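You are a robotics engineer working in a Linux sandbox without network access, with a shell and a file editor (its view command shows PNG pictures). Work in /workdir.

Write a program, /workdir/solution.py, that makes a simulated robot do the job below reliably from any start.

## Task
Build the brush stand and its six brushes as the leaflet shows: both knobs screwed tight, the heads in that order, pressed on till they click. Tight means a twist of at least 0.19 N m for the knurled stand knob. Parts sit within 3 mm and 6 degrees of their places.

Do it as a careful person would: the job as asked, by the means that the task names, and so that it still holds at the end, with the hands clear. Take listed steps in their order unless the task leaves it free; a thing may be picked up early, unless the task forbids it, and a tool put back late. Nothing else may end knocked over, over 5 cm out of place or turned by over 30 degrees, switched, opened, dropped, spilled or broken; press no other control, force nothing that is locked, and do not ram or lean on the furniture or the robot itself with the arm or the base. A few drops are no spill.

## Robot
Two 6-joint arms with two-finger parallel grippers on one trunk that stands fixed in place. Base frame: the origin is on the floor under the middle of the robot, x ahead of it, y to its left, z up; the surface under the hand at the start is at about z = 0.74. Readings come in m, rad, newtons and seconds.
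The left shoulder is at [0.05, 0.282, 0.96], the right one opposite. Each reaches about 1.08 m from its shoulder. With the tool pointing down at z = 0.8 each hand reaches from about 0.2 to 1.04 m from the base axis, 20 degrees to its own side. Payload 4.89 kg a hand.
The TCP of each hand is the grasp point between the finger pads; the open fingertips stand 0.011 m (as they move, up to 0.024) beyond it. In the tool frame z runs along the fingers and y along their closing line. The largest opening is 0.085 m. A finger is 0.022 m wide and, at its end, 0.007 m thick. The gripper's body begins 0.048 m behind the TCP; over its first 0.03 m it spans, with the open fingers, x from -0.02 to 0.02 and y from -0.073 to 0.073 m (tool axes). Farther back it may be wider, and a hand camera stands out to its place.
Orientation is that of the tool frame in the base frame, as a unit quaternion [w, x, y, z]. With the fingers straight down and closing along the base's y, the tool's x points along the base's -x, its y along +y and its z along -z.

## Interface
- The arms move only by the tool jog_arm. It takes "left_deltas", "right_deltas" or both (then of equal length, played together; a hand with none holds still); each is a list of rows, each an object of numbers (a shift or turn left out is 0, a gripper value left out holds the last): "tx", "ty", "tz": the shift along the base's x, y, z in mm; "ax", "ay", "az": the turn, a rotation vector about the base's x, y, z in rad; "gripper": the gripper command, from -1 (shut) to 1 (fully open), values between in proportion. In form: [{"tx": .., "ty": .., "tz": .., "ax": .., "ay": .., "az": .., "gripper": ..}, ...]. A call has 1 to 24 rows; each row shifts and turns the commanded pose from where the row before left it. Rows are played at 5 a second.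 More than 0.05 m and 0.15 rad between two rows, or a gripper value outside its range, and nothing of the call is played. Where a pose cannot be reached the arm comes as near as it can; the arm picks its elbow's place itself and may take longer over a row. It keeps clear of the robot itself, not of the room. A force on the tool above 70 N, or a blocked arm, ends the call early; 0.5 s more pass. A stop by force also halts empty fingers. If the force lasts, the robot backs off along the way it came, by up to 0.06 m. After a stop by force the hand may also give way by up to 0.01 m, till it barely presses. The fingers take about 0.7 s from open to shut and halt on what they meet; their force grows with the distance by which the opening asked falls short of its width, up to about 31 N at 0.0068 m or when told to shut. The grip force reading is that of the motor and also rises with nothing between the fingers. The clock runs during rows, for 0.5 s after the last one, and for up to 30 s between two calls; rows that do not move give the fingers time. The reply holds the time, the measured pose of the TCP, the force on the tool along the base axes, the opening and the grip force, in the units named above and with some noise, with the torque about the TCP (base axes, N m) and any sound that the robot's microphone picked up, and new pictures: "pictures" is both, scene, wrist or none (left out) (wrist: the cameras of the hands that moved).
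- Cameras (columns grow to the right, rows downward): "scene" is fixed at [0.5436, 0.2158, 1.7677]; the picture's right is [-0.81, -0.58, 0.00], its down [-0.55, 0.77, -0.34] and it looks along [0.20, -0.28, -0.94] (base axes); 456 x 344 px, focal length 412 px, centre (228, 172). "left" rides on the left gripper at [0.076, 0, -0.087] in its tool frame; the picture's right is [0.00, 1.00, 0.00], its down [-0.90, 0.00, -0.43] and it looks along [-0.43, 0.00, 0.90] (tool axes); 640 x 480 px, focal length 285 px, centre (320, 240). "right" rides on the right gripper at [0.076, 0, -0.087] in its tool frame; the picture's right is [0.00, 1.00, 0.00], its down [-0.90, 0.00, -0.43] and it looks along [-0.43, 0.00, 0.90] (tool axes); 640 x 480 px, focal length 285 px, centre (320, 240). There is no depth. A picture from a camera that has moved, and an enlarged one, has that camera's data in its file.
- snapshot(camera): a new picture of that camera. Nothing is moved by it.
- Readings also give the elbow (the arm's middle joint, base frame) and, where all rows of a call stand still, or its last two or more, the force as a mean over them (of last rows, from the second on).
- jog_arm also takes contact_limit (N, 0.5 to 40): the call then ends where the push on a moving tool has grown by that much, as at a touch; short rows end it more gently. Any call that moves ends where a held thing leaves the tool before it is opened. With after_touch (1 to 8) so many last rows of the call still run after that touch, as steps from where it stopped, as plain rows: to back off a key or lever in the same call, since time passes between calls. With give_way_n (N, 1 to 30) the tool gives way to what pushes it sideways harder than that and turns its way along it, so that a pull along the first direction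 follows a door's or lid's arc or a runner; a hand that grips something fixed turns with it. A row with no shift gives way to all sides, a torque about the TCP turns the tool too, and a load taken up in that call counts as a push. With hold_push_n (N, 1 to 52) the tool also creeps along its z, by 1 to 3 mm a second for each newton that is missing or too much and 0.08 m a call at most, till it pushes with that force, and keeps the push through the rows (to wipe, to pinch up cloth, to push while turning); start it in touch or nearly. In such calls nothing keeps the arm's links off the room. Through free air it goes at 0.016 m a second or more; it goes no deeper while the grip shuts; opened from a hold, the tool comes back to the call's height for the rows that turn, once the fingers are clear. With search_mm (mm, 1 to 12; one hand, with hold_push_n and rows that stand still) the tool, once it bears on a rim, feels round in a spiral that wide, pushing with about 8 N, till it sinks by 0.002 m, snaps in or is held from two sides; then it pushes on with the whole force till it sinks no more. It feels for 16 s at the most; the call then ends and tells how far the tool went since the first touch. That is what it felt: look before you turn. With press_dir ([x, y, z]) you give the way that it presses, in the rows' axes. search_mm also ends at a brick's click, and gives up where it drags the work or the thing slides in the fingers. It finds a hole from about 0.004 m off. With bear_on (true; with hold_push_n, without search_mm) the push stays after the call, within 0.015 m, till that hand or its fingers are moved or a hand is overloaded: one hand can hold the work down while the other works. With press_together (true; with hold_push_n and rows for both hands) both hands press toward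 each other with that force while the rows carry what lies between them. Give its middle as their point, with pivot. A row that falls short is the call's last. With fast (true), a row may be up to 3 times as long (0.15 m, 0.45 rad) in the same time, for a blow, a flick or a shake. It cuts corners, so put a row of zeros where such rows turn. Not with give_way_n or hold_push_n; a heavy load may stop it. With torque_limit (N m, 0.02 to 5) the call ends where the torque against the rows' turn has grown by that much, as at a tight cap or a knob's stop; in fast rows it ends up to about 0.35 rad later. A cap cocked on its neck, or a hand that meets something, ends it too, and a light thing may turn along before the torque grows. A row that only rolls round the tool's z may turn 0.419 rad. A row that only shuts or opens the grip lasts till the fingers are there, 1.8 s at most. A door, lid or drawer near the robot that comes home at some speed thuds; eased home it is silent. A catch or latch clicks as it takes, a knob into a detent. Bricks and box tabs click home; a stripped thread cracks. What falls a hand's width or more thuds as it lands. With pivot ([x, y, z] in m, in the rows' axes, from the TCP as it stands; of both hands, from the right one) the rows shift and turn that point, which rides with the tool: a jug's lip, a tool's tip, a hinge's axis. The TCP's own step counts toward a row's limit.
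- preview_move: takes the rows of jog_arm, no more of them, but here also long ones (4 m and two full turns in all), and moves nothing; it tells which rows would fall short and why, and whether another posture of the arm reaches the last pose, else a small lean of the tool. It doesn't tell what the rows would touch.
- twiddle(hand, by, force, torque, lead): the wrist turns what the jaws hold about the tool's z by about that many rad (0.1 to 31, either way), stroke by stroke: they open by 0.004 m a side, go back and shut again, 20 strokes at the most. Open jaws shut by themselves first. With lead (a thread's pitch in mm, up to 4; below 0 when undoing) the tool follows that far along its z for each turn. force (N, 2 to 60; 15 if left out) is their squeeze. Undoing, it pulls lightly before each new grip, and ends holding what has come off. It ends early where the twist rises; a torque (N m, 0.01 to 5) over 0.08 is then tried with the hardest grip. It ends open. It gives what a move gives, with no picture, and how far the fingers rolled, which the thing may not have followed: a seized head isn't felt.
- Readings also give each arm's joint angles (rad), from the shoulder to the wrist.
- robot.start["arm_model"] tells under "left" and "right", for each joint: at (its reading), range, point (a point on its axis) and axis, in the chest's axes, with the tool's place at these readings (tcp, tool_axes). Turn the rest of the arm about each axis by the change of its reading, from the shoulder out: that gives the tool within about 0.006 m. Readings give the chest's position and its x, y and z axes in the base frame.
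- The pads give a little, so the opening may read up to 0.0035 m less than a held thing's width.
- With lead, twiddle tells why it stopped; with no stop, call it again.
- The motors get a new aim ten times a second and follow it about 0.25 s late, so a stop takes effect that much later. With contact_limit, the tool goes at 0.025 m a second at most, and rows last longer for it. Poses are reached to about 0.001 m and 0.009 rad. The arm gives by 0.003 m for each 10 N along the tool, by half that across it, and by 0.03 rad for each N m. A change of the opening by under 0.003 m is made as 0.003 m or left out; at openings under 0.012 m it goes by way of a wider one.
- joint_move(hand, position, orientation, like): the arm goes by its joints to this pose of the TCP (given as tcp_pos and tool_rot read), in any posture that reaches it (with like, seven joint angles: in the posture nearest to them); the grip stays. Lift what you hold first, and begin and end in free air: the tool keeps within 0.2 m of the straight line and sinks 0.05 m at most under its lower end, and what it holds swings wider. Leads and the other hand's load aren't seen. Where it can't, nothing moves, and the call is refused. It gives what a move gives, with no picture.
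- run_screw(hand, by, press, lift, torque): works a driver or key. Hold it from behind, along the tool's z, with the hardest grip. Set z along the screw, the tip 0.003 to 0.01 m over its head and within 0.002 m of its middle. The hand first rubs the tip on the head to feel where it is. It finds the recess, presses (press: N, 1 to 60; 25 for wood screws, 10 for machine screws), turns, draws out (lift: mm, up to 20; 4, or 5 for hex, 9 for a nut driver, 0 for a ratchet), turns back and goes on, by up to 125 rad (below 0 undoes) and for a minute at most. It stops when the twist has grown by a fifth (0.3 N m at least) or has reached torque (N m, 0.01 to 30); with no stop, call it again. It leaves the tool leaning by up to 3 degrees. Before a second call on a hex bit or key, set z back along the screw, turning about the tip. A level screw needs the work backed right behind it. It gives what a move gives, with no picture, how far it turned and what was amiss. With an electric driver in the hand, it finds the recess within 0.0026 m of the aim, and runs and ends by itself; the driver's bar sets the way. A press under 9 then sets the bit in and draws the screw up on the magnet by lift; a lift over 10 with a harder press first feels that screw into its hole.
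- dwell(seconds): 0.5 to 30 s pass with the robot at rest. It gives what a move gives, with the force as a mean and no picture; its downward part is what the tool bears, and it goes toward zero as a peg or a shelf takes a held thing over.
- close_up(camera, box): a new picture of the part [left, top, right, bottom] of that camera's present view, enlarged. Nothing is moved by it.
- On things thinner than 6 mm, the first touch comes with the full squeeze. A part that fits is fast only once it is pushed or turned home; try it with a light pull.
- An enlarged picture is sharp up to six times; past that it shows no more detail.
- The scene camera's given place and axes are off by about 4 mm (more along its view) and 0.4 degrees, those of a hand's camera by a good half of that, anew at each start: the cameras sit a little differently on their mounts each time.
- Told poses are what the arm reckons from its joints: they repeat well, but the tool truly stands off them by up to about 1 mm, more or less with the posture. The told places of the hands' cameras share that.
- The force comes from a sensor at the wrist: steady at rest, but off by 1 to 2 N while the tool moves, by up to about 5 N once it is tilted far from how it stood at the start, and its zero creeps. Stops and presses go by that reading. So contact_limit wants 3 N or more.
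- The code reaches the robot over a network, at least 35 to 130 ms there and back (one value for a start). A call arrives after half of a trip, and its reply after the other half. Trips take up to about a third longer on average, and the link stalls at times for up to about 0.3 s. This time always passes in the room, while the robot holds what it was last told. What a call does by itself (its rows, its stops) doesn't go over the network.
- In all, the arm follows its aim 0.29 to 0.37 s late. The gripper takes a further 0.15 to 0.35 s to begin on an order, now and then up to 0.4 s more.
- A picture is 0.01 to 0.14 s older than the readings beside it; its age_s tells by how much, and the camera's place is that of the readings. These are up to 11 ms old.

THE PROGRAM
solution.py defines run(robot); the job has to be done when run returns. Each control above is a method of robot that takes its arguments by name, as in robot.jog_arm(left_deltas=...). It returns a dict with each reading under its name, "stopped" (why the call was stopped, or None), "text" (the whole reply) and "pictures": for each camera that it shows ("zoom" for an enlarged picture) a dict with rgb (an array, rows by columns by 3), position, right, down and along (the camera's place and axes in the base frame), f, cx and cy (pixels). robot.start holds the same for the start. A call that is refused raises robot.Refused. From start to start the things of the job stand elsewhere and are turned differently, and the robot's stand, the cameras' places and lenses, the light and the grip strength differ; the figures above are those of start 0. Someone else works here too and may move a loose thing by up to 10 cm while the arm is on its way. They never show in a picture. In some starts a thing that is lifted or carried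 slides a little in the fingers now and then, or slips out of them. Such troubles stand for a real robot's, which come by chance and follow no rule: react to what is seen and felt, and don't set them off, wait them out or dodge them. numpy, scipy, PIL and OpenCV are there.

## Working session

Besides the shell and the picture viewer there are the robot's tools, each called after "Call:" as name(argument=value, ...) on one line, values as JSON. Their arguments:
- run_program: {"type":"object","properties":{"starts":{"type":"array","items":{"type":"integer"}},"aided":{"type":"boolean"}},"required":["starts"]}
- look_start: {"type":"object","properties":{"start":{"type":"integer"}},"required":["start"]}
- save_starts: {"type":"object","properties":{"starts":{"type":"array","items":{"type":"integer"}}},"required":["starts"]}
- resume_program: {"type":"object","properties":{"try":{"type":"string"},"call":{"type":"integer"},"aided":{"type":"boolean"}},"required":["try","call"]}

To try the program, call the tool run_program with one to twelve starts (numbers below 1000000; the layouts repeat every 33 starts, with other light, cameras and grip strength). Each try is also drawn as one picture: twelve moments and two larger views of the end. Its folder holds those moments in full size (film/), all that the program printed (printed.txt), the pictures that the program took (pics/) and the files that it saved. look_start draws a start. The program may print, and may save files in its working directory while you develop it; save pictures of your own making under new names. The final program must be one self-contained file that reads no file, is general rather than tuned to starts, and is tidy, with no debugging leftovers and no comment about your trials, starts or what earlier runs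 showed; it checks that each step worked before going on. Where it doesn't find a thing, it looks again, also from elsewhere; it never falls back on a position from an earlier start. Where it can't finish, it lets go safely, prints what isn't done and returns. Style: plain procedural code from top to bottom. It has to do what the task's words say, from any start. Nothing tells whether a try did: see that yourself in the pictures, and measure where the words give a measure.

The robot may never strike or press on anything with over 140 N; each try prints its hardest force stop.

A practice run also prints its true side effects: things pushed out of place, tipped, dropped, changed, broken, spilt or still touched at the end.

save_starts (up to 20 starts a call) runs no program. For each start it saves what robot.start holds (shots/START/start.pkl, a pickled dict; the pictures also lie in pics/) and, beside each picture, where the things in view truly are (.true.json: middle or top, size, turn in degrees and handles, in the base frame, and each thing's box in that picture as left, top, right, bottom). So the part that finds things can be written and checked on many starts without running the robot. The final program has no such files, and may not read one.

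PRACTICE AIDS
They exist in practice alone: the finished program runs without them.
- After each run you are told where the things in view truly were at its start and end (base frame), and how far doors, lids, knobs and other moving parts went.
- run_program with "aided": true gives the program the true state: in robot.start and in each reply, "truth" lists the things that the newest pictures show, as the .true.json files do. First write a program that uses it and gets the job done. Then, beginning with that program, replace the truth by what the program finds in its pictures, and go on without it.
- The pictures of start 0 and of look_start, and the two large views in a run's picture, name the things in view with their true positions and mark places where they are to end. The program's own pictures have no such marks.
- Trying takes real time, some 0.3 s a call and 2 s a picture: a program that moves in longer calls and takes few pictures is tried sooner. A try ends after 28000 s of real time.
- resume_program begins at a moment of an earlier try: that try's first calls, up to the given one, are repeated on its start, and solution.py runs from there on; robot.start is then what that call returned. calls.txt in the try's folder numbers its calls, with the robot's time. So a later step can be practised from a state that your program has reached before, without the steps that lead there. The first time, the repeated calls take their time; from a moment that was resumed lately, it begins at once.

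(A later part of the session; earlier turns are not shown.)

Call:
run_program(starts=[1089,1091,1092,1094,1095,1096,1097,1098,1099,1100,1101,1102])

```text
start 1089: the program ran to its end; ended at 1556 s after 777 calls; force stops 0; side effects: none; picture: runs/056_start1089/film.png
truly, at the start (base frame, m): brush rail middle [0.921, 0.0, 0.772], turned -90.0 degrees; square stand post middle [0.886, -0.252, 0.794], turned -90.0 degrees; square stand post middle [0.886, -0.308, 0.794], turned -90.0 degrees; brush handle middle [0.766, 0.31, 0.81], turned -90.0 degrees; brush handle middle [0.766, 0.25, 0.81], turned -90.0 degrees; brush handle middle [0.826, 0.31, 0.81], turned -90.0 degrees; brush handle middle [0.826, 0.25, 0.81], turned -90.0 degrees; brush handle middle [0.886, 0.31, 0.81], turned -90.0 degrees; brush handle middle [0.886, 0.25, 0.81], turned -90.0 degrees; knurled stand knob middle [0.749, -0.308, 0.767], turned 102.0 degrees; knurled stand knob middle [0.97, -0.335, 0.749], turned 121.0 degrees; powder brush head middle [0.713, 0.287, 0.773], turned -80.0 degrees; blusher brush head middle [0.734, 0.145, 0.77], turned 151.0 degrees; buffing brush head middle [0.642, -0.073, 0.77], turned 103.0 degrees; highlighter brush head middle [0.635, 0.06, 0.769], turned 14.0 degrees; blending brush head middle [0.639, -0.184, 0.766], turned 72.0 degrees
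truly, at the end (base frame, m): brush rail middle [0.816, 0.0, 0.827], turned -90.0 degrees; square stand post middle [0.816, 0.155, 0.804], turned -93.0 degrees; square stand post middle [0.816, -0.155, 0.804], turned -92.0 degrees; brush handle middle [0.816, -0.066, 0.82], turned -119.0 degrees; brush handle middle [0.816, -0.11, 0.82], turned -102.0 degrees; brush handle middle [0.816, 0.022, 0.82], turned -93.0 degrees; brush handle middle [0.816, -0.022, 0.82], turned -94.0 degrees; brush handle middle [0.816, 0.11, 0.82], turned -95.0 degrees; knurled stand knob middle [0.816, -0.155, 0.84], turned 85.0 degrees; knurled stand knob middle [0.816, 0.155, 0.84], turned 105.0 degrees; powder brush head middle [0.816, 0.11, 0.898], turned 152.0 degrees; blending brush head middle [0.816, -0.066, 0.89], turned -163.0 degrees; concealer brush head middle [0.816, -0.11, 0.886], turned -101.0 degrees

start 1091: the program ran to its end; ended at 1659 s after 820 calls; force stops 0; side effects: none; picture: runs/056_start1091/film.png
truly, at the start (base frame, m): brush rail middle [0.921, 0.1, 0.772], turned -90.0 degrees; square stand post middle [0.886, -0.152, 0.794], turned -90.0 degrees; square stand post middle [0.886, -0.208, 0.794], turned -90.0 degrees; brush handle middle [0.766, 0.41, 0.81], turned -90.0 degrees; brush handle middle [0.766, 0.35, 0.81], turned -90.0 degrees; brush handle middle [0.826, 0.41, 0.81], turned -90.0 degrees; brush handle middle [0.826, 0.35, 0.81], turned -90.0 degrees; brush handle middle [0.886, 0.41, 0.81], turned -90.0 degrees; brush handle middle [0.886, 0.35, 0.81], turned -90.0 degrees; knurled stand knob middle [0.764, -0.166, 0.767], turned -46.0 degrees; knurled stand knob middle [0.738, 0.057, 0.767], turned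 150.0 degrees; powder brush head middle [0.688, -0.227, 0.773], turned -99.0 degrees; blusher brush head middle [0.983, 0.442, 0.752], turned -1.0 degrees; buffing brush head middle [0.788, -0.314, 0.752], turned 146.0 degrees; highlighter brush head middle [0.752, 0.124, 0.769], turned -35.0 degrees; blending brush head middle [0.689, -0.112, 0.766], turned 35.0 degrees
truly, at the end (base frame, m): brush rail middle [0.816, 0.1, 0.827], turned -90.0 degrees; square stand post middle [0.816, -0.055, 0.804], turned -92.0 degrees; brush handle middle [0.816, 0.034, 0.82], turned -134.0 degrees; brush handle middle [0.816, -0.01, 0.82], turned -122.0 degrees; brush handle middle [0.816, 0.122, 0.82], turned -89.0 degrees; brush handle middle [0.816, 0.078, 0.82], turned -87.0 degrees; brush handle middle [0.816, 0.21, 0.82], turned -89.0 degrees; brush handle middle [0.816, 0.166, 0.82], turned -90.0 degrees; knurled stand knob middle [0.816, 0.255, 0.84], turned -60.0 degrees; knurled stand knob middle [0.816, -0.055, 0.84], turned 135.0 degrees; powder brush head middle [0.816, 0.21, 0.898], turned -163.0 degrees; blusher brush head middle [0.816, 0.166, 0.894], turned 85.0 degrees; buffing brush head middle [0.816, 0.122, 0.889], turned -143.0 degrees; highlighter brush head middle [0.816, 0.078, 0.897], turned -162.0 degrees; blending brush head middle [0.816, 0.034, 0.89], turned -148.0 degrees; concealer brush head middle [0.816, -0.01, 0.886], turned 170.0 degrees

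start 1092: the program ran to its end; ended at 1690 s after 807 calls; force stops 0; side effects: none; picture: runs/056_start1092/film.png
truly, at the start (base frame, m): brush rail middle [0.921, 0.0, 0.772], turned -90.0 degrees; square stand post middle [0.886, -0.252, 0.794], turned -90.0 degrees; square stand post middle [0.886, -0.308, 0.794], turned -90.0 degrees; brush handle middle [0.766, 0.31, 0.81], turned -90.0 degrees; brush handle middle [0.766, 0.25, 0.81], turned -90.0 degrees; brush handle middle [0.826, 0.31, 0.81], turned -90.0 degrees; brush handle middle [0.826, 0.25, 0.81], turned -90.0 degrees; brush handle middle [0.886, 0.31, 0.81], turned -90.0 degrees; brush handle middle [0.886, 0.25, 0.81], turned -90.0 degrees; knurled stand knob middle [0.706, -0.327, 0.767], turned -176.0 degrees; knurled stand knob middle [0.868, -0.205, 0.767], turned 21.0 degrees; powder brush head middle [0.692, -0.002, 0.772], turned -109.0 degrees; blusher brush head middle [0.726, 0.189, 0.77], turned 155.0 degrees; buffing brush head middle [0.775, -0.223, 0.769], turned -25.0 degrees; highlighter brush head middle [0.663, 0.283, 0.769], turned -9.0 degrees; blending brush head middle [0.93, -0.342, 0.766], turned -30.0 degrees
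truly, at the end (base frame, m): brush rail middle [0.816, 0.0, 0.827], turned -90.0 degrees; square stand post middle [0.816, -0.155, 0.804], turned -92.0 degrees; brush handle middle [0.816, -0.066, 0.82], turned -114.0 degrees; brush handle middle [0.816, -0.11, 0.82], turned -107.0 degrees; brush handle middle [0.816, 0.022, 0.82], turned -101.0 degrees; brush handle middle [0.816, -0.022, 0.82], turned -91.0 degrees; brush handle middle [0.816, 0.11, 0.82], turned -80.0 degrees; brush handle middle [0.816, 0.066, 0.82], turned -91.0 degrees; knurled stand knob middle [0.816, -0.155, 0.84], turned 168.0 degrees; knurled stand knob middle [0.816, 0.155, 0.84], turned -122.0 degrees; powder brush head middle [0.816, 0.11, 0.898], turned 173.0 degrees; blusher brush head middle [0.817, 0.066, 0.895], turned 177.0 degrees; buffing brush head middle [0.816, 0.022, 0.889], turned -168.0 degrees; highlighter brush head middle [0.816, -0.022, 0.896], turned 150.0 degrees; blending brush head middle [0.816, -0.066, 0.889], turned -168.0 degrees; concealer brush head middle [0.815, -0.11, 0.886], turned -149.0 degrees

start 1094: the program ran to its end; ended at 1981 s after 948 calls; force stops 0; side effects: none; picture: runs/056_start1094/film.png
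truly, at the start (base frame, m): brush rail middle [0.921, 0.1, 0.772], turned -90.0 degrees; square stand post middle [0.886, -0.152, 0.794], turned -90.0 degrees; square stand post middle [0.886, -0.208, 0.794], turned -90.0 degrees; brush handle middle [0.766, 0.41, 0.81], turned -90.0 degrees; brush handle middle [0.766, 0.35, 0.81], turned -90.0 degrees; brush handle middle [0.826, 0.41, 0.81], turned -90.0 degrees; brush handle middle [0.826, 0.35, 0.81], turned -90.0 degrees; brush handle middle [0.886, 0.41, 0.81], turned -90.0 degrees; brush handle middle [0.886, 0.35, 0.81], turned -90.0 degrees; knurled stand knob middle [0.699, -0.251, 0.767], turned 142.0 degrees; knurled stand knob middle [0.994, -0.195, 0.749], turned -121.0 degrees; powder brush head middle [0.594, 0.161, 0.76], turned 149.0 degrees; blusher brush head middle [0.706, 0.135, 0.77], turned -176.0 degrees; buffing brush head middle [0.699, 0.086, 0.769], turned 60.0 degrees; highlighter brush head middle [0.644, -0.161, 0.769], turned 163.0 degrees; blending brush head middle [0.732, -0.069, 0.766], turned -14.0 degrees
truly, at the end (base frame, m): brush rail middle [0.816, 0.1, 0.827], turned -90.0 degrees; square stand post middle [0.816, 0.255, 0.804], turned -93.0 degrees; square stand post middle [0.816, -0.055, 0.804], turned -92.0 degrees; brush handle middle [0.816, 0.034, 0.82], turned -130.0 degrees; brush handle middle [0.816, -0.01, 0.82], turned -122.0 degrees; brush handle middle [0.816, 0.122, 0.82], turned -93.0 degrees; brush handle middle [0.816, 0.078, 0.82], turned -92.0 degrees; brush handle middle [0.816, 0.21, 0.82], turned -91.0 degrees; brush handle middle [0.816, 0.166, 0.82], turned -103.0 degrees; knurled stand knob middle [0.816, -0.055, 0.84], turned 125.0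 degrees; knurled stand knob middle [0.816, 0.255, 0.84], turned 154.0 degrees; powder brush head middle [0.817, 0.21, 0.898], turned -89.0 degrees; blusher brush head middle [0.816, 0.166, 0.895], turned -171.0 degrees; buffing brush head middle [0.816, 0.122, 0.889], turned -72.0 degrees; highlighter brush head middle [0.816, 0.078, 0.897], turned -165.0 degrees; blending brush head middle [0.816, 0.034, 0.89], turned 172.0 degrees

start 1095: the program ran to its end; ended at 1557 s after 744 calls; force stops 0; side effects: none; picture: runs/056_start1095/film.png
truly, at the start (base frame, m): brush rail middle [0.921, -0.1, 0.772], turned -90.0 degrees; square stand post middle [0.886, -0.352, 0.794], turned -90.0 degrees; square stand post middle [0.886, -0.408, 0.794], turned -90.0 degrees; brush handle middle [0.766, 0.21, 0.81], turned -90.0 degrees; brush handle middle [0.766, 0.15, 0.81], turned -90.0 degrees; brush handle middle [0.826, 0.21, 0.81], turned -90.0 degrees; brush handle middle [0.826, 0.15, 0.81], turned -90.0 degrees; brush handle middle [0.886, 0.21, 0.81], turned -90.0 degrees; brush handle middle [0.886, 0.15, 0.81], turned -90.0 degrees; knurled stand knob middle [0.643, -0.195, 0.767], turned 103.0 degrees; knurled stand knob middle [0.737, -0.26, 0.767], turned 62.0 degrees; powder brush head middle [0.719, 0.071, 0.772], turned 89.0 degrees; blusher brush head middle [0.707, 0.196, 0.77], turned 11.0 degrees; buffing brush head middle [0.602, -0.125, 0.761], turned 144.0 degrees; highlighter brush head middle [0.65, 0.069, 0.769], turned -108.0 degrees; blending brush head middle [0.749, -0.114, 0.766], turned -35.0 degrees
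truly, at the end (base frame, m): brush rail middle [0.816, -0.1, 0.827], turned -90.0 degrees; square stand post middle [0.816, -0.255, 0.804], turned -92.0 degrees; brush handle middle [0.816, -0.166, 0.82], turned -90.0 degrees; brush handle middle [0.816, -0.21, 0.82], turned -88.0 degrees; brush handle middle [0.816, -0.078, 0.82], turned -97.0 degrees; brush handle middle [0.816, -0.122, 0.82], turned -87.0 degrees; brush handle middle [0.816, 0.01, 0.82], turned -96.0 degrees; brush handle middle [0.816, -0.034, 0.82], turned -93.0 degrees; knurled stand knob middle [0.816, 0.055, 0.84], turned 58.0 degrees; knurled stand knob middle [0.816, -0.255, 0.84], turned 47.0 degrees; powder brush head middle [0.816, 0.01, 0.898], turned -176.0 degrees; blusher brush head middle [0.816, -0.034, 0.894], turned -152.0 degrees; buffing brush head middle [0.816, -0.078, 0.889], turned -145.0 degrees; highlighter brush head middle [0.816, -0.122, 0.897], turned -163.0 degrees; blending brush head middle [0.816, -0.166, 0.89], turned -170.0 degrees; concealer brush head middle [0.816, -0.21, 0.886], turned 170.0 degrees

start 1096: the program ran to its end; ended at 1725 s after 1394 calls; force stops 0; side effects: none; picture: runs/056_start1096/film.png
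truly, at the start (base frame, m): brush rail middle [0.921, 0.05, 0.772], turned -90.0 degrees; square stand post middle [0.886, -0.202, 0.794], turned -90.0 degrees; square stand post middle [0.886, -0.258, 0.794], turned -90.0 degrees; brush handle middle [0.766, 0.36, 0.81], turned -90.0 degrees; brush handle middle [0.766, 0.3, 0.81], turned -90.0 degrees; brush handle middle [0.826, 0.36, 0.81], turned -90.0 degrees; brush handle middle [0.826, 0.3, 0.81], turned -90.0 degrees; brush handle middle [0.886, 0.36, 0.81], turned -90.0 degrees; brush handle middle [0.886, 0.3, 0.81], turned -90.0 degrees; knurled stand knob middle [0.964, -0.332, 0.753], turned -142.0 degrees; knurled stand knob middle [0.663, -0.24, 0.767], turned 75.0 degrees; powder brush head middle [0.643, 0.154, 0.772], turned -160.0 degrees; blusher brush head middle [0.745, 0.045, 0.77], turned -66.0 degrees; buffing brush head middle [0.848, -0.212, 0.77], turned 60.0 degrees; highlighter brush head middle [0.671, 0.344, 0.769], turned 25.0 degrees; blending brush head middle [0.676, 0.069, 0.766], turned 17.0 degrees
truly, at the end (base frame, m): brush rail middle [0.865, 0.045, 0.773], turned -90.0 degrees; square stand post middle [0.816, 0.205, 0.804], turned -90.0 degrees; square stand post middle [0.816, -0.105, 0.804], turned -90.0 degrees; brush handle middle [0.766, 0.36, 0.81], turned -90.0 degrees; brush handle middle [0.766, 0.3, 0.81], turned -90.0 degrees; brush handle middle [0.826, 0.36, 0.81], turned -90.0 degrees; brush handle middle [0.826, 0.3, 0.81], turned -90.0 degrees; brush handle middle [0.886, 0.36, 0.81], turned -90.0 degrees; brush handle middle [0.886, 0.3, 0.81], turned -90.0 degrees; knurled stand knob middle [0.964, -0.332, 0.753], turned -142.0 degrees;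 knurled stand knob middle [0.663, -0.24, 0.767], turned 75.0 degrees; powder brush head middle [0.644, 0.15, 0.772], turned -111.0 degrees; blusher brush head middle [0.749, 0.046, 0.77], turned -3.0 degrees; buffing brush head middle [0.85, -0.213, 0.769], turned 0.0 degrees; highlighter brush head middle [0.67, 0.347, 0.769], turned 96.0 degrees; blending brush head middle [0.678, 0.07, 0.766], turned 19.0 degrees
Stopped. Not done: rail, knob, knob, handle, handle, handle, handle, handle, handle, powder head, blusher head, buffing head, highlighter head, blending head, concealer head

start 1097: the program ran to its end; ended at 1537 s after 742 calls; force stops 0; side effects: none; picture: runs/056_start1097/film.png
truly, at the start (base frame, m): brush rail middle [0.921, 0.0, 0.772], turned -90.0 degrees; square stand post middle [0.886, -0.252, 0.794], turned -90.0 degrees; square stand post middle [0.886, -0.308, 0.794], turned -90.0 degrees; brush handle middle [0.766, 0.31, 0.81], turned -90.0 degrees; brush handle middle [0.766, 0.25, 0.81], turned -90.0 degrees; brush handle middle [0.826, 0.31, 0.81], turned -90.0 degrees; brush handle middle [0.826, 0.25, 0.81], turned -90.0 degrees; brush handle middle [0.886, 0.31, 0.81], turned -90.0 degrees; brush handle middle [0.886, 0.25, 0.81], turned -90.0 degrees; knurled stand knob middle [0.621, -0.061, 0.767], turned -23.0 degrees; knurled stand knob middle [0.901, -0.379, 0.749], turned -164.0 degrees; powder brush head middle [0.715, -0.151, 0.772], turned -42.0 degrees; blusher brush head middle [0.629, 0.24, 0.77], turned -115.0 degrees; buffing brush head middle [0.674, -0.218, 0.769], turned 78.0 degrees; highlighter brush head middle [0.74, -0.275, 0.769], turned -29.0 degrees; blending brush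 head middle [0.626, 0.099, 0.766], turned 128.0 degrees
truly, at the end (base frame, m): brush rail middle [0.816, 0.0, 0.827], turned -90.0 degrees; square stand post middle [0.816, -0.155, 0.804], turned -93.0 degrees; brush handle middle [0.816, -0.066, 0.82], turned -110.0 degrees; brush handle middle [0.816, -0.11, 0.82], turned -107.0 degrees; brush handle middle [0.816, 0.022, 0.82], turned -95.0 degrees; brush handle middle [0.816, -0.022, 0.82], turned -90.0 degrees; brush handle middle [0.816, 0.11, 0.82], turned -94.0 degrees; brush handle middle [0.816, 0.066, 0.82], turned -95.0 degrees; knurled stand knob middle [0.816, -0.155, 0.84], turned -48.0 degrees; knurled stand knob middle [0.816, 0.155, 0.84], turned 46.0 degrees; powder brush head middle [0.816, 0.11, 0.898], turned -177.0 degrees; blusher brush head middle [0.816, 0.066, 0.894], turned 160.0 degrees; buffing brush head middle [0.816, 0.022, 0.888], turned 164.0 degrees; highlighter brush head middle [0.816, -0.022, 0.897], turned -125.0 degrees; blending brush head middle [0.815, -0.066, 0.89], turned 170.0 degrees; concealer brush head middle [0.815, -0.109, 0.886], turned 173.0 degrees

start 1098: the program ran to its end; ended at 1791 s after 895 calls; force stops 0; side effects: none; picture: runs/056_start1098/film.png
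truly, at the start (base frame, m): brush rail middle [0.921, 0.0, 0.772], turned -90.0 degrees; square stand post middle [0.886, -0.252, 0.794], turned -90.0 degrees; square stand post middle [0.886, -0.308, 0.794], turned -90.0 degrees; brush handle middle [0.766, 0.31, 0.81], turned -90.0 degrees; brush handle middle [0.766, 0.25, 0.81], turned -90.0 degrees; brush handle middle [0.826, 0.31, 0.81], turned -90.0 degrees; brush handle middle [0.826, 0.25, 0.81], turned -90.0 degrees; brush handle middle [0.886, 0.31, 0.81], turned -90.0 degrees; brush handle middle [0.886, 0.25, 0.81], turned -90.0 degrees; knurled stand knob middle [0.728, -0.402, 0.749], turned 41.0 degrees; knurled stand knob middle [0.668, -0.275, 0.767], turned 154.0 degrees; powder brush head middle [0.714, -0.159, 0.773], turned 136.0 degrees; blusher brush head middle [0.71, 0.215, 0.77], turned -144.0 degrees; buffing brush head middle [0.815, -0.262, 0.77], turned -129.0 degrees; highlighter brush head middle [0.654, 0.041, 0.769], turned 14.0 degrees; blending brush head middle [0.802, -0.325, 0.766], turned 47.0 degrees
truly, at the end (base frame, m): brush rail middle [0.816, -0.001, 0.827], turned -90.0 degrees; square stand post middle [0.816, -0.155, 0.804], turned -92.0 degrees; brush handle middle [0.816, -0.066, 0.82], turned -115.0 degrees; brush handle middle [0.816, -0.11, 0.82], turned -103.0 degrees; brush handle middle [0.816, 0.022, 0.82], turned -93.0 degrees; brush handle middle [0.816, -0.022, 0.82], turned -91.0 degrees; brush handle middle [0.816, 0.11, 0.82], turned -86.0 degrees; brush handle middle [0.816, 0.066, 0.82], turned -91.0 degrees; knurled stand knob middle [0.816, 0.155, 0.84], turned 59.0 degrees; knurled stand knob middle [0.816, -0.155, 0.84], turned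 131.0 degrees; powder brush head middle [0.816, 0.11, 0.898], turned -163.0 degrees; blusher brush head middle [0.816, 0.066, 0.894], turned -173.0 degrees; buffing brush head middle [0.816, 0.022, 0.888], turned -165.0 degrees; highlighter brush head middle [0.816, -0.022, 0.896], turned -10.0 degrees; blending brush head middle [0.816, -0.067, 0.89], turned -171.0 degrees; concealer brush head middle [0.815, -0.11, 0.886], turned 168.0 degrees

start 1099: the program ran to its end; ended at 1625 s after 830 calls; force stops 0; side effects: none; picture: runs/056_start1099/film.png
truly, at the start (base frame, m): brush rail middle [0.921, 0.05, 0.772], turned -90.0 degrees; square stand post middle [0.886, -0.202, 0.794], turned -90.0 degrees; square stand post middle [0.886, -0.258, 0.794], turned -90.0 degrees; brush handle middle [0.766, 0.36, 0.81], turned -90.0 degrees; brush handle middle [0.766, 0.3, 0.81], turned -90.0 degrees; brush handle middle [0.826, 0.36, 0.81], turned -90.0 degrees; brush handle middle [0.826, 0.3, 0.81], turned -90.0 degrees; brush handle middle [0.886, 0.36, 0.81], turned -90.0 degrees; brush handle middle [0.886, 0.3, 0.81], turned -90.0 degrees; knurled stand knob middle [0.75, 0.062, 0.767], turned -1.0 degrees; knurled stand knob middle [0.734, -0.158, 0.767], turned -13.0 degrees; powder brush head middle [0.637, 0.295, 0.773], turned -82.0 degrees; blusher brush head middle [0.669, 0.081, 0.77], turned 159.0 degrees; buffing brush head middle [0.641, 0.175, 0.769], turned -18.0 degrees; highlighter brush head middle [0.733, 0.153, 0.769], turned 147.0 degrees; blending brush head middle [0.927, -0.149, 0.766], turned -88.0 degrees
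truly, at the end (base frame, m): brush rail middle [0.816, 0.049, 0.827], turned -90.0 degrees; square stand post middle [0.816, -0.105, 0.804], turned -92.0 degrees; brush handle middle [0.816, -0.016, 0.82], turned -124.0 degrees; brush handle middle [0.816, -0.06, 0.82], turned -109.0 degrees; brush handle middle [0.816, 0.072, 0.82], turned -89.0 degrees; brush handle middle [0.816, 0.028, 0.82], turned -92.0 degrees; brush handle middle [0.816, 0.16, 0.82], turned -86.0 degrees; brush handle middle [0.816, 0.116, 0.82], turned -86.0 degrees; knurled stand knob middle [0.816, 0.205, 0.84], turned -19.0 degrees; knurled stand knob middle [0.816, -0.105, 0.84], turned -31.0 degrees; powder brush head middle [0.816, 0.16, 0.898], turned -163.0 degrees; blusher brush head middle [0.816, 0.116, 0.895], turned -143.0 degrees; buffing brush head middle [0.816, 0.072, 0.888], turned 174.0 degrees; highlighter brush head middle [0.816, 0.028, 0.897], turned 123.0 degrees; blending brush head middle [0.815, -0.016, 0.89], turned -149.0 degrees; concealer brush head middle [0.816, -0.06, 0.886], turned 165.0 degrees

start 1100: the program ran to its end; ended at 1646 s after 788 calls; force stops 0; side effects: none; picture: runs/056_start1100/film.png
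truly, at the start (base frame, m): brush rail middle [0.921, 0.0, 0.772], turned -90.0 degrees; square stand post middle [0.886, -0.252, 0.794], turned -90.0 degrees; square stand post middle [0.886, -0.308, 0.794], turned -90.0 degrees; brush handle middle [0.766, 0.31, 0.81], turned -90.0 degrees; brush handle middle [0.766, 0.25, 0.81], turned -90.0 degrees; brush handle middle [0.826, 0.31, 0.81], turned -90.0 degrees; brush handle middle [0.826, 0.25, 0.81], turned -90.0 degrees; brush handle middle [0.886, 0.31, 0.81], turned -90.0 degrees; brush handle middle [0.886, 0.25, 0.81], turned -90.0 degrees; knurled stand knob middle [0.792, -0.213, 0.767], turned -64.0 degrees; knurled stand knob middle [0.718, -0.028, 0.767], turned -75.0 degrees; powder brush head middle [0.729, -0.259, 0.773], turned 60.0 degrees; blusher brush head middle [0.731, 0.169, 0.77], turned 162.0 degrees; buffing brush head middle [0.681, -0.314, 0.769], turned -22.0 degrees; highlighter brush head middle [0.723, 0.219, 0.769], turned 122.0 degrees; blending brush head middle [0.6, 0.048, 0.748], turned 169.0 degrees
truly, at the end (base frame, m): brush rail middle [0.816, 0.0, 0.827], turned -90.0 degrees; square stand post middle [0.816, -0.155, 0.804], turned -92.0 degrees; brush handle middle [0.816, -0.066, 0.82], turned -114.0 degrees; brush handle middle [0.816, -0.11, 0.82], turned -106.0 degrees; brush handle middle [0.816, 0.022, 0.82], turned -94.0 degrees; brush handle middle [0.816, -0.022, 0.82], turned -94.0 degrees; brush handle middle [0.816, 0.11, 0.82], turned -86.0 degrees; brush handle middle [0.816, 0.066, 0.82], turned -88.0 degrees; knurled stand knob middle [0.816, 0.155, 0.84], turned -143.0 degrees; knurled stand knob middle [0.816, -0.155, 0.84], turned -96.0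 degrees; powder brush head middle [0.816, 0.11, 0.898], turned 163.0 degrees; blusher brush head middle [0.816, 0.066, 0.895], turned -143.0 degrees; buffing brush head middle [0.816, 0.022, 0.889], turned -163.0 degrees; highlighter brush head middle [0.816, -0.022, 0.896], turned 166.0 degrees; blending brush head middle [0.815, -0.066, 0.89], turned -172.0 degrees; concealer brush head middle [0.815, -0.11, 0.886], turned 175.0 degrees

start 1101: the program ran to its end; ended at 1503 s after 706 calls; force stops 0; side effects: none; picture: runs/056_start1101/film.png
truly, at the start (base frame, m): brush rail middle [0.921, 0.0, 0.772], turned -90.0 degrees; square stand post middle [0.886, -0.252, 0.794], turned -90.0 degrees; square stand post middle [0.886, -0.308, 0.794], turned -90.0 degrees; brush handle middle [0.766, 0.31, 0.81], turned -90.0 degrees; brush handle middle [0.766, 0.25, 0.81], turned -90.0 degrees; brush handle middle [0.826, 0.31, 0.81], turned -90.0 degrees; brush handle middle [0.826, 0.25, 0.81], turned -90.0 degrees; brush handle middle [0.886, 0.31, 0.81], turned -90.0 degrees; brush handle middle [0.886, 0.25, 0.81], turned -90.0 degrees; knurled stand knob middle [0.74, -0.281, 0.767], turned -168.0 degrees; knurled stand knob middle [0.816, -0.206, 0.767], turned 27.0 degrees; powder brush head middle [0.674, -0.274, 0.773], turned 131.0 degrees; blusher brush head middle [0.724, 0.198, 0.77], turned 48.0 degrees; buffing brush head middle [0.831, -0.437, 0.751], turned 153.0 degrees; highlighter brush head middle [0.661, -0.009, 0.769], turned 28.0 degrees; blending brush head middle [0.663, -0.048, 0.766], turned -10.0 degrees
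truly, at the end (base frame, m): brush rail middle [0.816, 0.0, 0.827], turned -90.0 degrees; square stand post middle [0.816, -0.155, 0.804], turned -92.0 degrees; brush handle middle [0.816, -0.066, 0.82], turned -116.0 degrees; brush handle middle [0.816, -0.11, 0.82], turned -106.0 degrees; brush handle middle [0.816, 0.022, 0.82], turned -86.0 degrees; brush handle middle [0.816, -0.022, 0.82], turned -89.0 degrees; brush handle middle [0.816, 0.11, 0.82], turned -90.0 degrees; brush handle middle [0.816, 0.066, 0.82], turned -95.0 degrees; knurled stand knob middle [0.816, -0.155, 0.84], turned 174.0 degrees; knurled stand knob middle [0.816, 0.155, 0.84], turned -114.0 degrees; powder brush head middle [0.816, 0.11, 0.898], turned -163.0 degrees; blusher brush head middle [0.816, 0.066, 0.895], turned -142.0 degrees; buffing brush head middle [0.816, 0.022, 0.888], turned 15.0 degrees; highlighter brush head middle [0.816, -0.022, 0.896], turned -152.0 degrees; blending brush head middle [0.816, -0.066, 0.89], turned -170.0 degrees; concealer brush head middle [0.816, -0.11, 0.886], turned -166.0 degrees

start 1102: the program ran to its end; ended at 1703 s after 797 calls; force stops 0; side effects: none; picture: runs/056_start1102/film.png
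truly, at the start (base frame, m): brush rail middle [0.921, 0.0, 0.772], turned -90.0 degrees; square stand post middle [0.886, -0.252, 0.794], turned -90.0 degrees; square stand post middle [0.886, -0.308, 0.794], turned -90.0 degrees; brush handle middle [0.766, 0.31, 0.81], turned -90.0 degrees; brush handle middle [0.766, 0.25, 0.81], turned -90.0 degrees; brush handle middle [0.826, 0.31, 0.81], turned -90.0 degrees; brush handle middle [0.826, 0.25, 0.81], turned -90.0 degrees; brush handle middle [0.886, 0.31, 0.81], turned -90.0 degrees; brush handle middle [0.886, 0.25, 0.81], turned -90.0 degrees; knurled stand knob middle [0.828, -0.289, 0.767], turned 16.0 degrees; knurled stand knob middle [0.86, -0.384, 0.753], turned 179.0 degrees; powder brush head middle [0.732, -0.057, 0.772], turned 23.0 degrees; blusher brush head middle [0.745, 0.001, 0.77], turned -94.0 degrees; buffing brush head middle [0.683, -0.128, 0.769], turned 44.0 degrees; highlighter brush head middle [0.675, 0.299, 0.769], turned 163.0 degrees; blending brush head middle [0.604, 0.103, 0.748], turned -169.0 degrees
truly, at the end (base frame, m): brush rail middle [0.816, 0.0, 0.827], turned -90.0 degrees; square stand post middle [0.816, -0.155, 0.804], turned -92.0 degrees; brush handle middle [0.816, -0.066, 0.82], turned -112.0 degrees; brush handle middle [0.816, -0.11, 0.82], turned -106.0 degrees; brush handle middle [0.816, 0.022, 0.82], turned -92.0 degrees; brush handle middle [0.816, -0.022, 0.82], turned -88.0 degrees; brush handle middle [0.816, 0.11, 0.82], turned -89.0 degrees; brush handle middle [0.816, 0.066, 0.82], turned -94.0 degrees; knurled stand knob middle [0.816, -0.155, 0.84], turned -1.0 degrees; knurled stand knob middle [0.816, 0.155, 0.84], turned 156.0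 degrees; powder brush head middle [0.816, 0.11, 0.898], turned 141.0 degrees; blusher brush head middle [0.816, 0.066, 0.895], turned -174.0 degrees; buffing brush head middle [0.816, 0.022, 0.888], turned -166.0 degrees; highlighter brush head middle [0.816, -0.022, 0.897], turned -165.0 degrees; blending brush head middle [0.816, -0.066, 0.89], turned -137.0 degrees; concealer brush head middle [0.816, -0.111, 0.886], turned 121.0 degrees
```

```bash
cd /workdir; sed -n '/fit rail/,$p' runs/056_start1096/log.txt | cut -c1-190 | head -60; for s in 1089 1091 1092 1094 1095 1097 1098 1099 1100 1101 1102; do grep -h "PRINT" runs/056_start$s/log.txt | cut -c1-110 | sed "s/^/$s/"; done
```

```text
 191    288 fit rail y0 ======
 197    301  inspect -> left rail True 0.76 [105.    0.5  -9.8] yaw0.5 z[8.6 0.6] 
 197    301  plan_fitting -> ['left'] left cost1.1 tcp[ 0.  10.7 16.7] tilt40 held36.0 w50 
 201    308   inspect -> left post True 0.94 [ -0.6 155.6  -9.4] h-46 l0.2 
 205    314   inspect -> left post True 0.88 [   0.3 -154.5   -9.5] h-47 l0.2 
 205    314  sighted -> [ 0.   0.4 45. ] yaw-3.1 z[0. 0.] 
 210    326  grasp -> 0.83[-0.1  0.2 -0. ]0.1 open36.0 tool[105.2  11.2   6.6] z[ -0.6 -64.3 -76.5] y[100.   -0.1  -0.8] 
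 212    327  grip  0.35[-0.2 -0.1  0.5]0.1 
 213    331  STOP jog_arm stopped in row 12 (left hand): the held thing left the tool; the commanded pose is now the measured one | 
 213    331 PRINT Setback: the left hand was stopped: stopped in row 12 (left hand): the held thing left the tool; the commanded pose is now the measured one 
 213    331 recover 
 218    338  inspect -> left rail False 0.12 [-0.4 -0.2 95.9] yaw-7.8 z[-2.5 -1.3] 
 218    338  search rail [-0.4 -0.2 99.9]
 375    504 PRINT Setback: no rail was found 
 375    504 recover 
 375    504 fit rail y0 ======
 375    504  search rail [ 0.  0. 45.]
 404    532  search -> ['[ 47.4  -8.7 -15.7] yaw5.3 z[59.5 27.4]'] cpu13.7
 404    532  plan_fitting -> ['left', 'right'] None 
 408    546  inspect -> left rail False 0.31 [ 47.4  -8.7 -15.7] yaw5.3 z[59.5 27.4] 
 408    546  search rail [ 47.6  -8.6 -11.7]
 568    709 PRINT Setback: no rail was found 
 568    709 recover 
 568    709 fit rail y0 ======
 568    709  search rail [ 0.  0. 45.]
 735    880 PRINT Setback: no rail was found 
 735    880 recover 
 735    880 fit rail y0 ======
 735    880  search rail [ 0.  0. 45.]
 852   1002  search -> ['[ 47.   34.7 -16. ] yaw1.7 z[25.7 24.4]'] cpu62.9
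 852   1002  plan_fitting -> ['left', 'right'] None 
 856   1014  inspect -> left rail False 0.32 [ 47.   34.7 -16. ] yaw1.7 z[25.7 24.4] 
 856   1014  search rail [ 47.1  34.8 -12. ]
1016   1183 PRINT Setback: no rail was found 
1016   1183 recover 
1016   1183 fit rail y0 ======
1016   1183  search rail [ 0.  0. 45.]
1185   1368 PRINT Setback: no rail was found 
1185   1368 recover 
1185   1368 fit rail y0 ======
1185   1368  search rail [ 0.  0. 45.]
1299   1482  search -> ['[ 46.9  -9.6 -15.7] yaw3.9 z[28.5 24.5]'] cpu55.4
1299   1482  plan_fitting -> ['left', 'right'] None 
1303   1493  inspect -> left rail True 0.47 [ 47.5  36.5 -15.3] yaw4.0 z[621.1  24.2] 
1303   1493  plan_fitting -> ['left'] None 
1303   1493  plan_fitting -> ['right'] None 
1303   1493  get_at rail
1303   1493   plan_shifting -> rail ['left', 'right'] None 
1303   1493   plan_shifting -> rail ['left'] None 
1303   1493   plan_shifting -> rail ['right'] None 
1303   1493   plan_pushing -> rail None 
1303   1493 PRINT Setback: the rail cannot be got at 
1303   1493 recover 
1303   1493 fit rail y0 ======
1303   1493  plan_fitting -> ['left', 'right'] None 
1307   1502  inspect -> left rail True 0.66 [46.7 -4.5 -8.2] yaw0.1 z[669.5  -0.4] 
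1307   1502  plan_fitting -> ['left'] None 
1307   1502  plan_fitting -> ['right'] None 
1307   1502  get_at rail
1307   1502   plan_shifting -> rail ['left', 'right'] None 
1089 706   1463 PRINT Setback: the left hand does not hold the concealer head 0.97[ 0.1 -0.7 -0. ]0.1
1089 738   1479 PRINT Setback: the concealer head was not where it had been 
1091 700   1452 PRINT Setback: the highlighter head does not seem to sit well in the fingers 
1094 648   1436 PRINT Setback: the right hand was stopped: stopped in row 5 (right hand): the held thing left the 
1094 671   1453 PRINT Setback: the buffing head was not where it had been 
1094 869   1847 PRINT Setback: the concealer head does not sit as it should 
1094 895   1861 PRINT Setback: the concealer head was not where it had been 
1097 195    267 PRINT Setback: the knob was not where it had been 
1097 612   1301 PRINT Setback: the highlighter head does not seem to sit well in the fingers 
1098 260    514 PRINT Setback: the knob seems to have moved 0.03[-1.   0.1 -0. ]0.0
1098 268    530 PRINT Setback: the knob seems to have moved 0.12[-0.8  0.  -0. ]0.0
1098 685   1432 PRINT Setback: the left hand was stopped: stopped in row 3 (left hand): the held thing left the to
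1098 709   1440 PRINT Setback: the highlighter head was not where it had been 
1098 728   1483 PRINT Setback: the highlighter head does not seem to sit well in the fingers 
1098 750   1526 PRINT Setback: the highlighter head does not seem to sit well in the fingers 
1099 625   1288 PRINT Setback: the highlighter head does not seem to sit well in the fingers 
1100 192    278 PRINT Setback: the knob seems to have moved 0.00[ 0. -0.  0.]0.0
1100 204    290 PRINT Setback: the knob was not where it had been 
1100 653   1393 PRINT Setback: the highlighter head does not seem to sit well in the fingers 
```

View /workdir/runs/056_start1096/film.png

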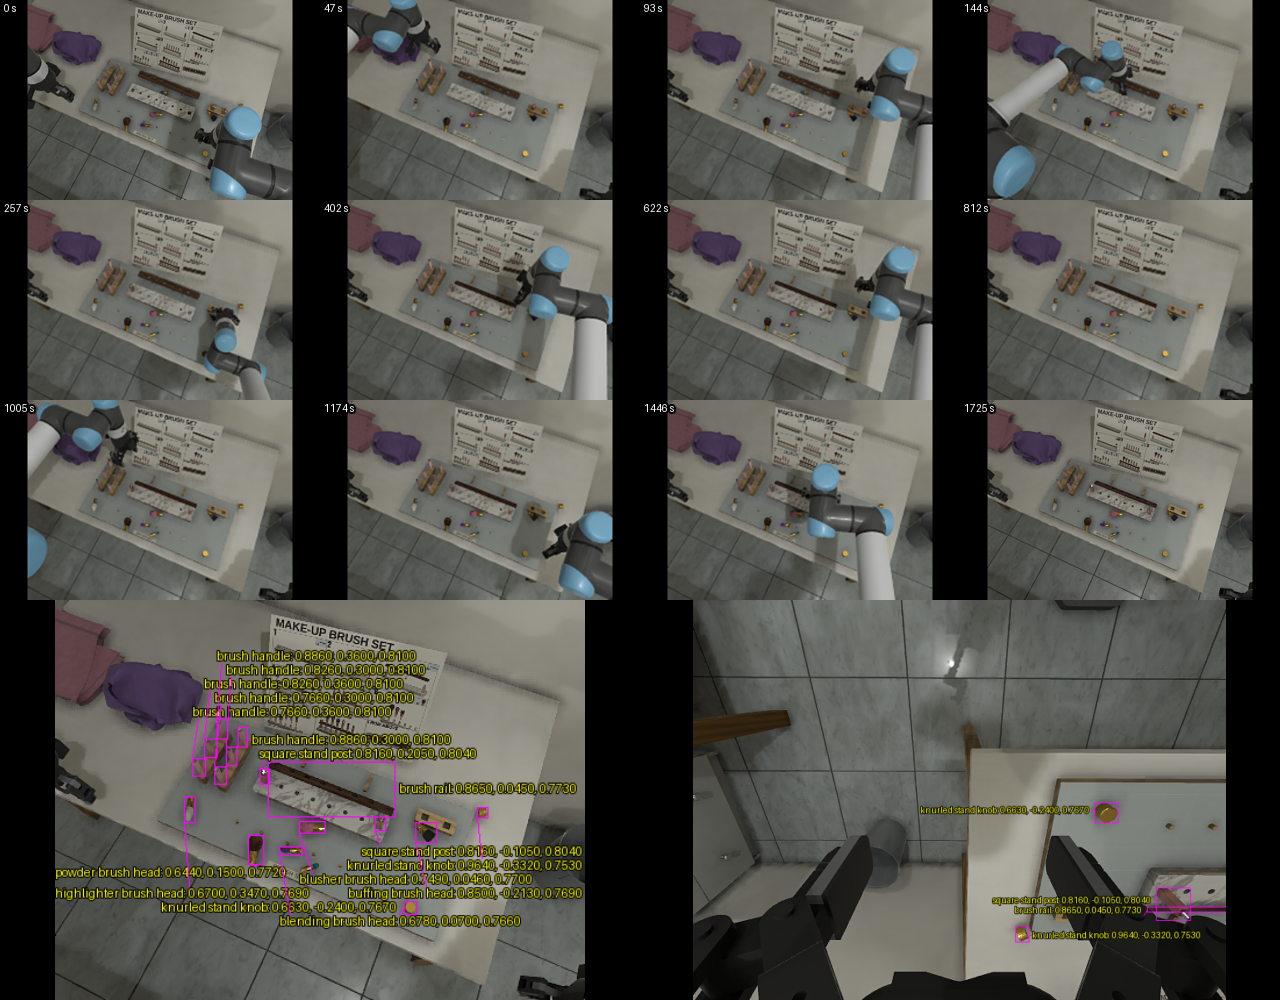

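```bash
cd /workdir; for s in 1091 1097 1099; do grep -B4 -A1 "does not seem to sit" runs/056_start$s/log.txt | cut -c1-130; done; sed -n '/fit concealer/,$p' runs/056_start1094/log.txt | cut -c1-170 | grep -v -E "plan_|grip " | head -40; tail -3 runs/056_start1089/log.txt | cut -c1-150; grep -E "inspect.*(blusher|buffing|highlighter)" runs/056_start1089/log.txt | tail -6 | cut -c1-120
```

```text
 692   1444  press -> [  0.6 -21.5  96.1] h178 l0.7 F[ 2.5 -1.  10. ] open16.0 
 694   1445  grip  0.42[ 0.  -0.1 -0.8]0.0 
 698   1451  press -> [  1.1 -22.   96.2] h-158 l0.5 F[ 2.4 -0.8 11. ] open16.0 
 700   1452  grip  0.24[ 0.  -0.2 -0.2]0.0 
 700   1452 PRINT Setback: the highlighter head does not seem to sit well in the fingers 
 700   1452 recover 
 605   1289   inspect -> right handle True 0.92 [ -0.3 -22.4 -10.6] h38 l0.1 
 605   1289  sighted -> [ -0.1 -22.3  85. ] h0 l0.0 
 610   1300  grasp -> 0.93[ 0.3  0.  -0. ]0.3 open16.0 tool[ -81.3 -299.     7.8] z[ -7.4 -32.7 -94.2] y[-97.9  20.4   0.6] 
 612   1301  grip  0.17[ -0.3   0.1 -12.5]0.0 
 612   1301 PRINT Setback: the highlighter head does not seem to sit well in the fingers 
 612   1301 recover 
 618   1278   inspect -> left handle True 0.91 [ -0.2 -22.2 -10.8] h-16 l0.1 
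 618   1278  sighted -> [  0.1 -22.3  85. ] h0 l0.0 
 623   1287  grasp -> 0.77[ 0.1  0.2 -0. ]0.1 open15.6 tool[-163.8   79.4    7.9] z[  0.9 -31.9 -94.8] y[-100.    -1.2   -0.5] 
 625   1288  grip  0.18[0.5 0.  2.8]0.0 
 625   1288 PRINT Setback: the highlighter head does not seem to sit well in the fingers 
 625   1288 recover 
 806   1746 fit concealer head y-110 ======
 811   1757  inspect -> left concealer head True 0.93 [-189.6  177.6  -10.7] h76 l94.9 
 815   1765   inspect -> left handle True 0.91 [   0.8 -110.5  -11. ] h-175 l0.0 
 815   1765  sighted -> [   0.8 -110.5   85. ] h0 l0.0 
 820   1775  grasp -> 0.96[ 0.5  0.5 -0. ]0.2 open15.9 tool[-185.3  194.5    7.5] z[-11.4 -46.4 -87.9] y[-97.1  23.8   0. ] 
 829   1793  side concealer head ['0.89', '0.88', '0.88'] [0.3 0.  1.4] swing0.8
 833   1800  press -> [   1.5 -110.6   90.2] h-180 l0.7 F[-0.8  0.3  5.2] open15.9 
 839   1806   bear_down -> 102.2:5 102.1:7 101.9:10 101.1:13 97.4:10 95.5:11 
 840   1808   HEARD heard: thud
 855   1823   bear_down -> 103.7:-0 103.6:3 103.5:6 103.2:10 103.1:13 102.6:16 102.5:20 102.4:24 102.4:28 102.2:31 102.1:35 
 855   1823  click_on -> False [   0.9 -110.1   89. ] h173 l2.9 open8.7 
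 864   1836  inspect -> left concealer head False 0.00 [   0.9 -110.1   85. ] h173 l2.9 
 869   1847  inspect -> right concealer head False 0.00 [   0.9 -110.1   85. ] h173 l2.9 
 869   1847 PRINT Setback: the concealer head does not sit as it should 
 869   1847 recover 
 869   1847 fit concealer head y-110 ======
 873   1852  inspect -> right concealer head False 0.00 [   0.9 -110.1   85. ] h173 l2.9 
 873   1852  search concealer head [   0.2 -110.    99. ]
 895   1861  search -> ['[  95.8 -119.6  -11.3] h168 l88.8'] cpu6.1
 895   1861 PRINT Setback: the concealer head was not where it had been 
 895   1861 recover 
 895   1861 fit concealer head y-110 ======
 899   1874  inspect -> right concealer head True 0.98 [  96.6 -120.1  -10.5] h165 l94.6 
 899   1874  get_at concealer head
 905   1898   grasp -> 0.92[-0.3  0.4  0. ]0.1 open15.7 tool[  90.9 -122.7    8.1] z[  3.7  17.2 -98.4] y[-24.  -95.5 -17.6] 
 913   1919   set_down -> concealer head [-174.3 -106.8  -11.9] h-45 l85.0 for [-174.9 -105.1  -11.3] h-45 l85.0 
 913   1919 fit -> False cpu11.8
 913   1919 fit concealer head y-110 ======
 917   1924  inspect -> right concealer head True 0.94 [-174.3 -108.4  -11. ] h-45 l94.7 
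 921   1931   inspect -> right handle True 0.93 [   0.  -110.2  -10.7] h27 l0.2 
 921   1931  sighted -> [   0.4 -110.    85. ] h0 l0.0 
 926   1941  grasp -> 0.97[ 0.1  0.  -0. ]0.6 open15.7 tool[-162.1 -121.4    8.8] z[-34.6  34.3 -87.3] y[70.7 70.7 -0.3] 
 934   1956  side concealer head ['0.89', '0.89', '0.89'] [-1.   0.   0.4] swing1.4
 938   1963  press -> [   0.7 -109.9   89.4] h-166 l0.9 F[-0.7 -2.4  9.7] open15.7 
 940   1965    HEARD heard: snap
 940   1965   bear_down -> 104.0:13 100.3:11 
 940   1965  click_on -> True [   0.8 -109.7   85.4] h-166 l0.9 open15.7 
 947   1975  inspect -> right concealer head True 0.87 [   0.3 -110.1   85.5] h178 l1.6 
 947   1975 fit -> True 
 948   1981 END
 776   1552  inspect -> left concealer head True 0.94 [  -0.2 -109.7   85.6] h-133 l1.5 
 776   1552 fit -> True 
 777   1556 END
 534   1165  inspect -> left blusher head True 0.91 [-110.2  157.9  -12.2] h-31 l81.6 
 568   1219  inspect -> left blusher head True 0.84 [-0.1 65.7 85.2] h76 l0.6 
 573   1229  inspect -> right buffing head True 0.94 [-177.2  -48.1  -12.2] h-74 l81.5 
 606   1282  inspect -> right buffing head True 0.77 [ 0.1 21.8 85.4] h-149 l0.9 
 611   1292  inspect -> left highlighter head True 0.80 [-147.    65.7  -12.1] h-164 l85.3 
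 656   1369  inspect -> left highlighter head True 0.78 [  0.1 -22.   85.4] h8 l0.5 
```

```bash
cd /workdir; for s in 1068 1070; do sed -n '/forced drop rail/,/fit handle/p' runs/055_start$s/log.txt | grep -E "inspect.*rail|push|shifting|set_down|PRINT|grip " | cut -c1-150; done
```

```text
 288    439  PRINT forced drop rail travel 5 [42. -0. 85.]
 289    440 PRINT Setback: dropped 
 293    448  inspect -> right rail False 0.06 [42.1 -0.  85.2] yaw-2.1 z[12.4  1.6] 
 311    451 PRINT Setback: the rail was not where it had been 
 316    478  inspect -> left rail True 0.66 [ 58.8   0.6 -20. ] yaw0.8 z[20.2 -1.1] 
 316    478   plan_shifting -> rail ['left', 'right'] None 
 316    478   plan_shifting -> rail ['left'] None 
 316    478   plan_shifting -> rail ['right'] None 
 316    478   plan_pushing -> rail ('right', array([  58.6, -194.9,    7.2]), array([ 0., 50.,  0.])) 
 316    478   push rail right [ 0. 50.  0.]
 327    512  inspect -> left rail True 0.59 [ 58.6  37.4 -20.2] yaw1.9 z[34.1  1.7] 
 327    512   plan_shifting -> rail ['left', 'right'] left cost3.2 tcp[  0.  160.4  29.2] tilt10 held36.0 w50 
 327    512   plan_shifting -> rail ['left'] left cost3.2 tcp[  0.  160.4  29.2] tilt10 held36.0 w50 
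 335    531   grip CHANGED 0.73[ -1.    2.4 -21.3]7.2 [57.9 39.4  2.8] yaw3.5 z[  33.7 -122.5]
 339    541   set_down -> rail [104.1  -0.  -10.1] yaw5.8 z[6. 1.] for [105.   0.  -9.] yaw0.0 z[0. 0.] 
 345    555  inspect -> right rail True 0.61 [100.9   0.  -10. ] yaw20.3 z[29.6 -0.5] 
 360    582  grip  0.36[-0.7  0.   0.2]0.2 
 362    585  grip  0.46[-0.7  0.1  0.3]0.2 
 373    603  inspect -> right rail True 0.62 [ 0.1  0.4 45.1] yaw1.2 z[8.4 1.9] 
 303    495  PRINT forced drop rail travel 5 [42.  1. 86.]
 304    497 PRINT Setback: dropped 
 308    504  inspect -> left rail False 0.10 [41.9  0.6 85.9] yaw1.3 z[ 9.4 -0.6] 
 316    506 PRINT Setback: the rail was not where it had been 
 321    524  inspect -> right rail True 0.83 [ 55.8  -0.9 -20. ] yaw-2.6 z[15.6 -1.8] 
 321    524   plan_shifting -> rail ['left', 'right'] None 
 321    524   plan_shifting -> rail ['right'] None 
 321    524   plan_shifting -> rail ['left'] None 
 321    524   plan_pushing -> rail ('left', array([ 61.7, 182.5,   7.2]), array([ -0., -25.,   0.])) 
 321    524   push rail left [ -0. -25.   0.]
 332    557  inspect -> right rail True 0.67 [ 55.9 -14.4 -19.6] yaw-4.7 z[31.1 -3.4] 
 332    557   plan_shifting -> rail ['left', 'right'] None 
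 332    557   plan_shifting -> rail ['right'] None 
 332    557   plan_shifting -> rail ['left'] None 
 332    557   plan_pushing -> rail ('left', array([ 61.5, 169. ,   7.2]), array([ -0., -25.,   0.])) 
 332    557   push rail left [ -0. -25.   0.]
 344    591  inspect -> right rail True 0.80 [ 56.3 -27.9 -19.8] yaw-5.7 z[13.1 -2. ] 
 344    591   plan_shifting -> rail ['left', 'right'] right cost2.8 tcp[  -0.  -167.5   28.6] tilt25 held36.0 w50 
 344    591   plan_shifting -> rail ['right'] right cost2.8 tcp[  -0.  -167.5   28.6] tilt25 held36.0 w50 
 351    604   grip  0.76[0.6 0.  0.4]0.1 
 355    612   set_down -> rail [105.3  -0.1  -9.3] yaw2.2 z[ 0.6 -4.8] for [105.   0.  -9.] yaw0.0 z[0. 0.] 
 359    619  inspect -> right rail True 0.86 [105.3  -0.2  -9.7] yaw2.0 z[15.2  0.6] 
 373    644 PRINT Setback: the right hand was stopped: stopped in row 3 (right hand): the held thing left the tool; the commanded pose is now the meas
 377    651  inspect -> right rail False 0.12 [105.5  -0.4  35.6] yaw-2.4 z[17.4  2.4] 
 392    654 PRINT Setback: the rail was not where it had been 
 396    672  inspect -> right rail True 0.77 [104.6   0.5 -10. ] yaw23.1 z[17.1  1.2] 
 411    700  grip  0.35[ 0.8 -0.  -0.6]0.1 
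 413    704  grip  0.47[0.9 0.1 0.2]0.1 
 423    719  inspect -> right rail True 0.63 [ 0.5  1.  45.2] yaw-3.0 z[2.9 0.1] 
```

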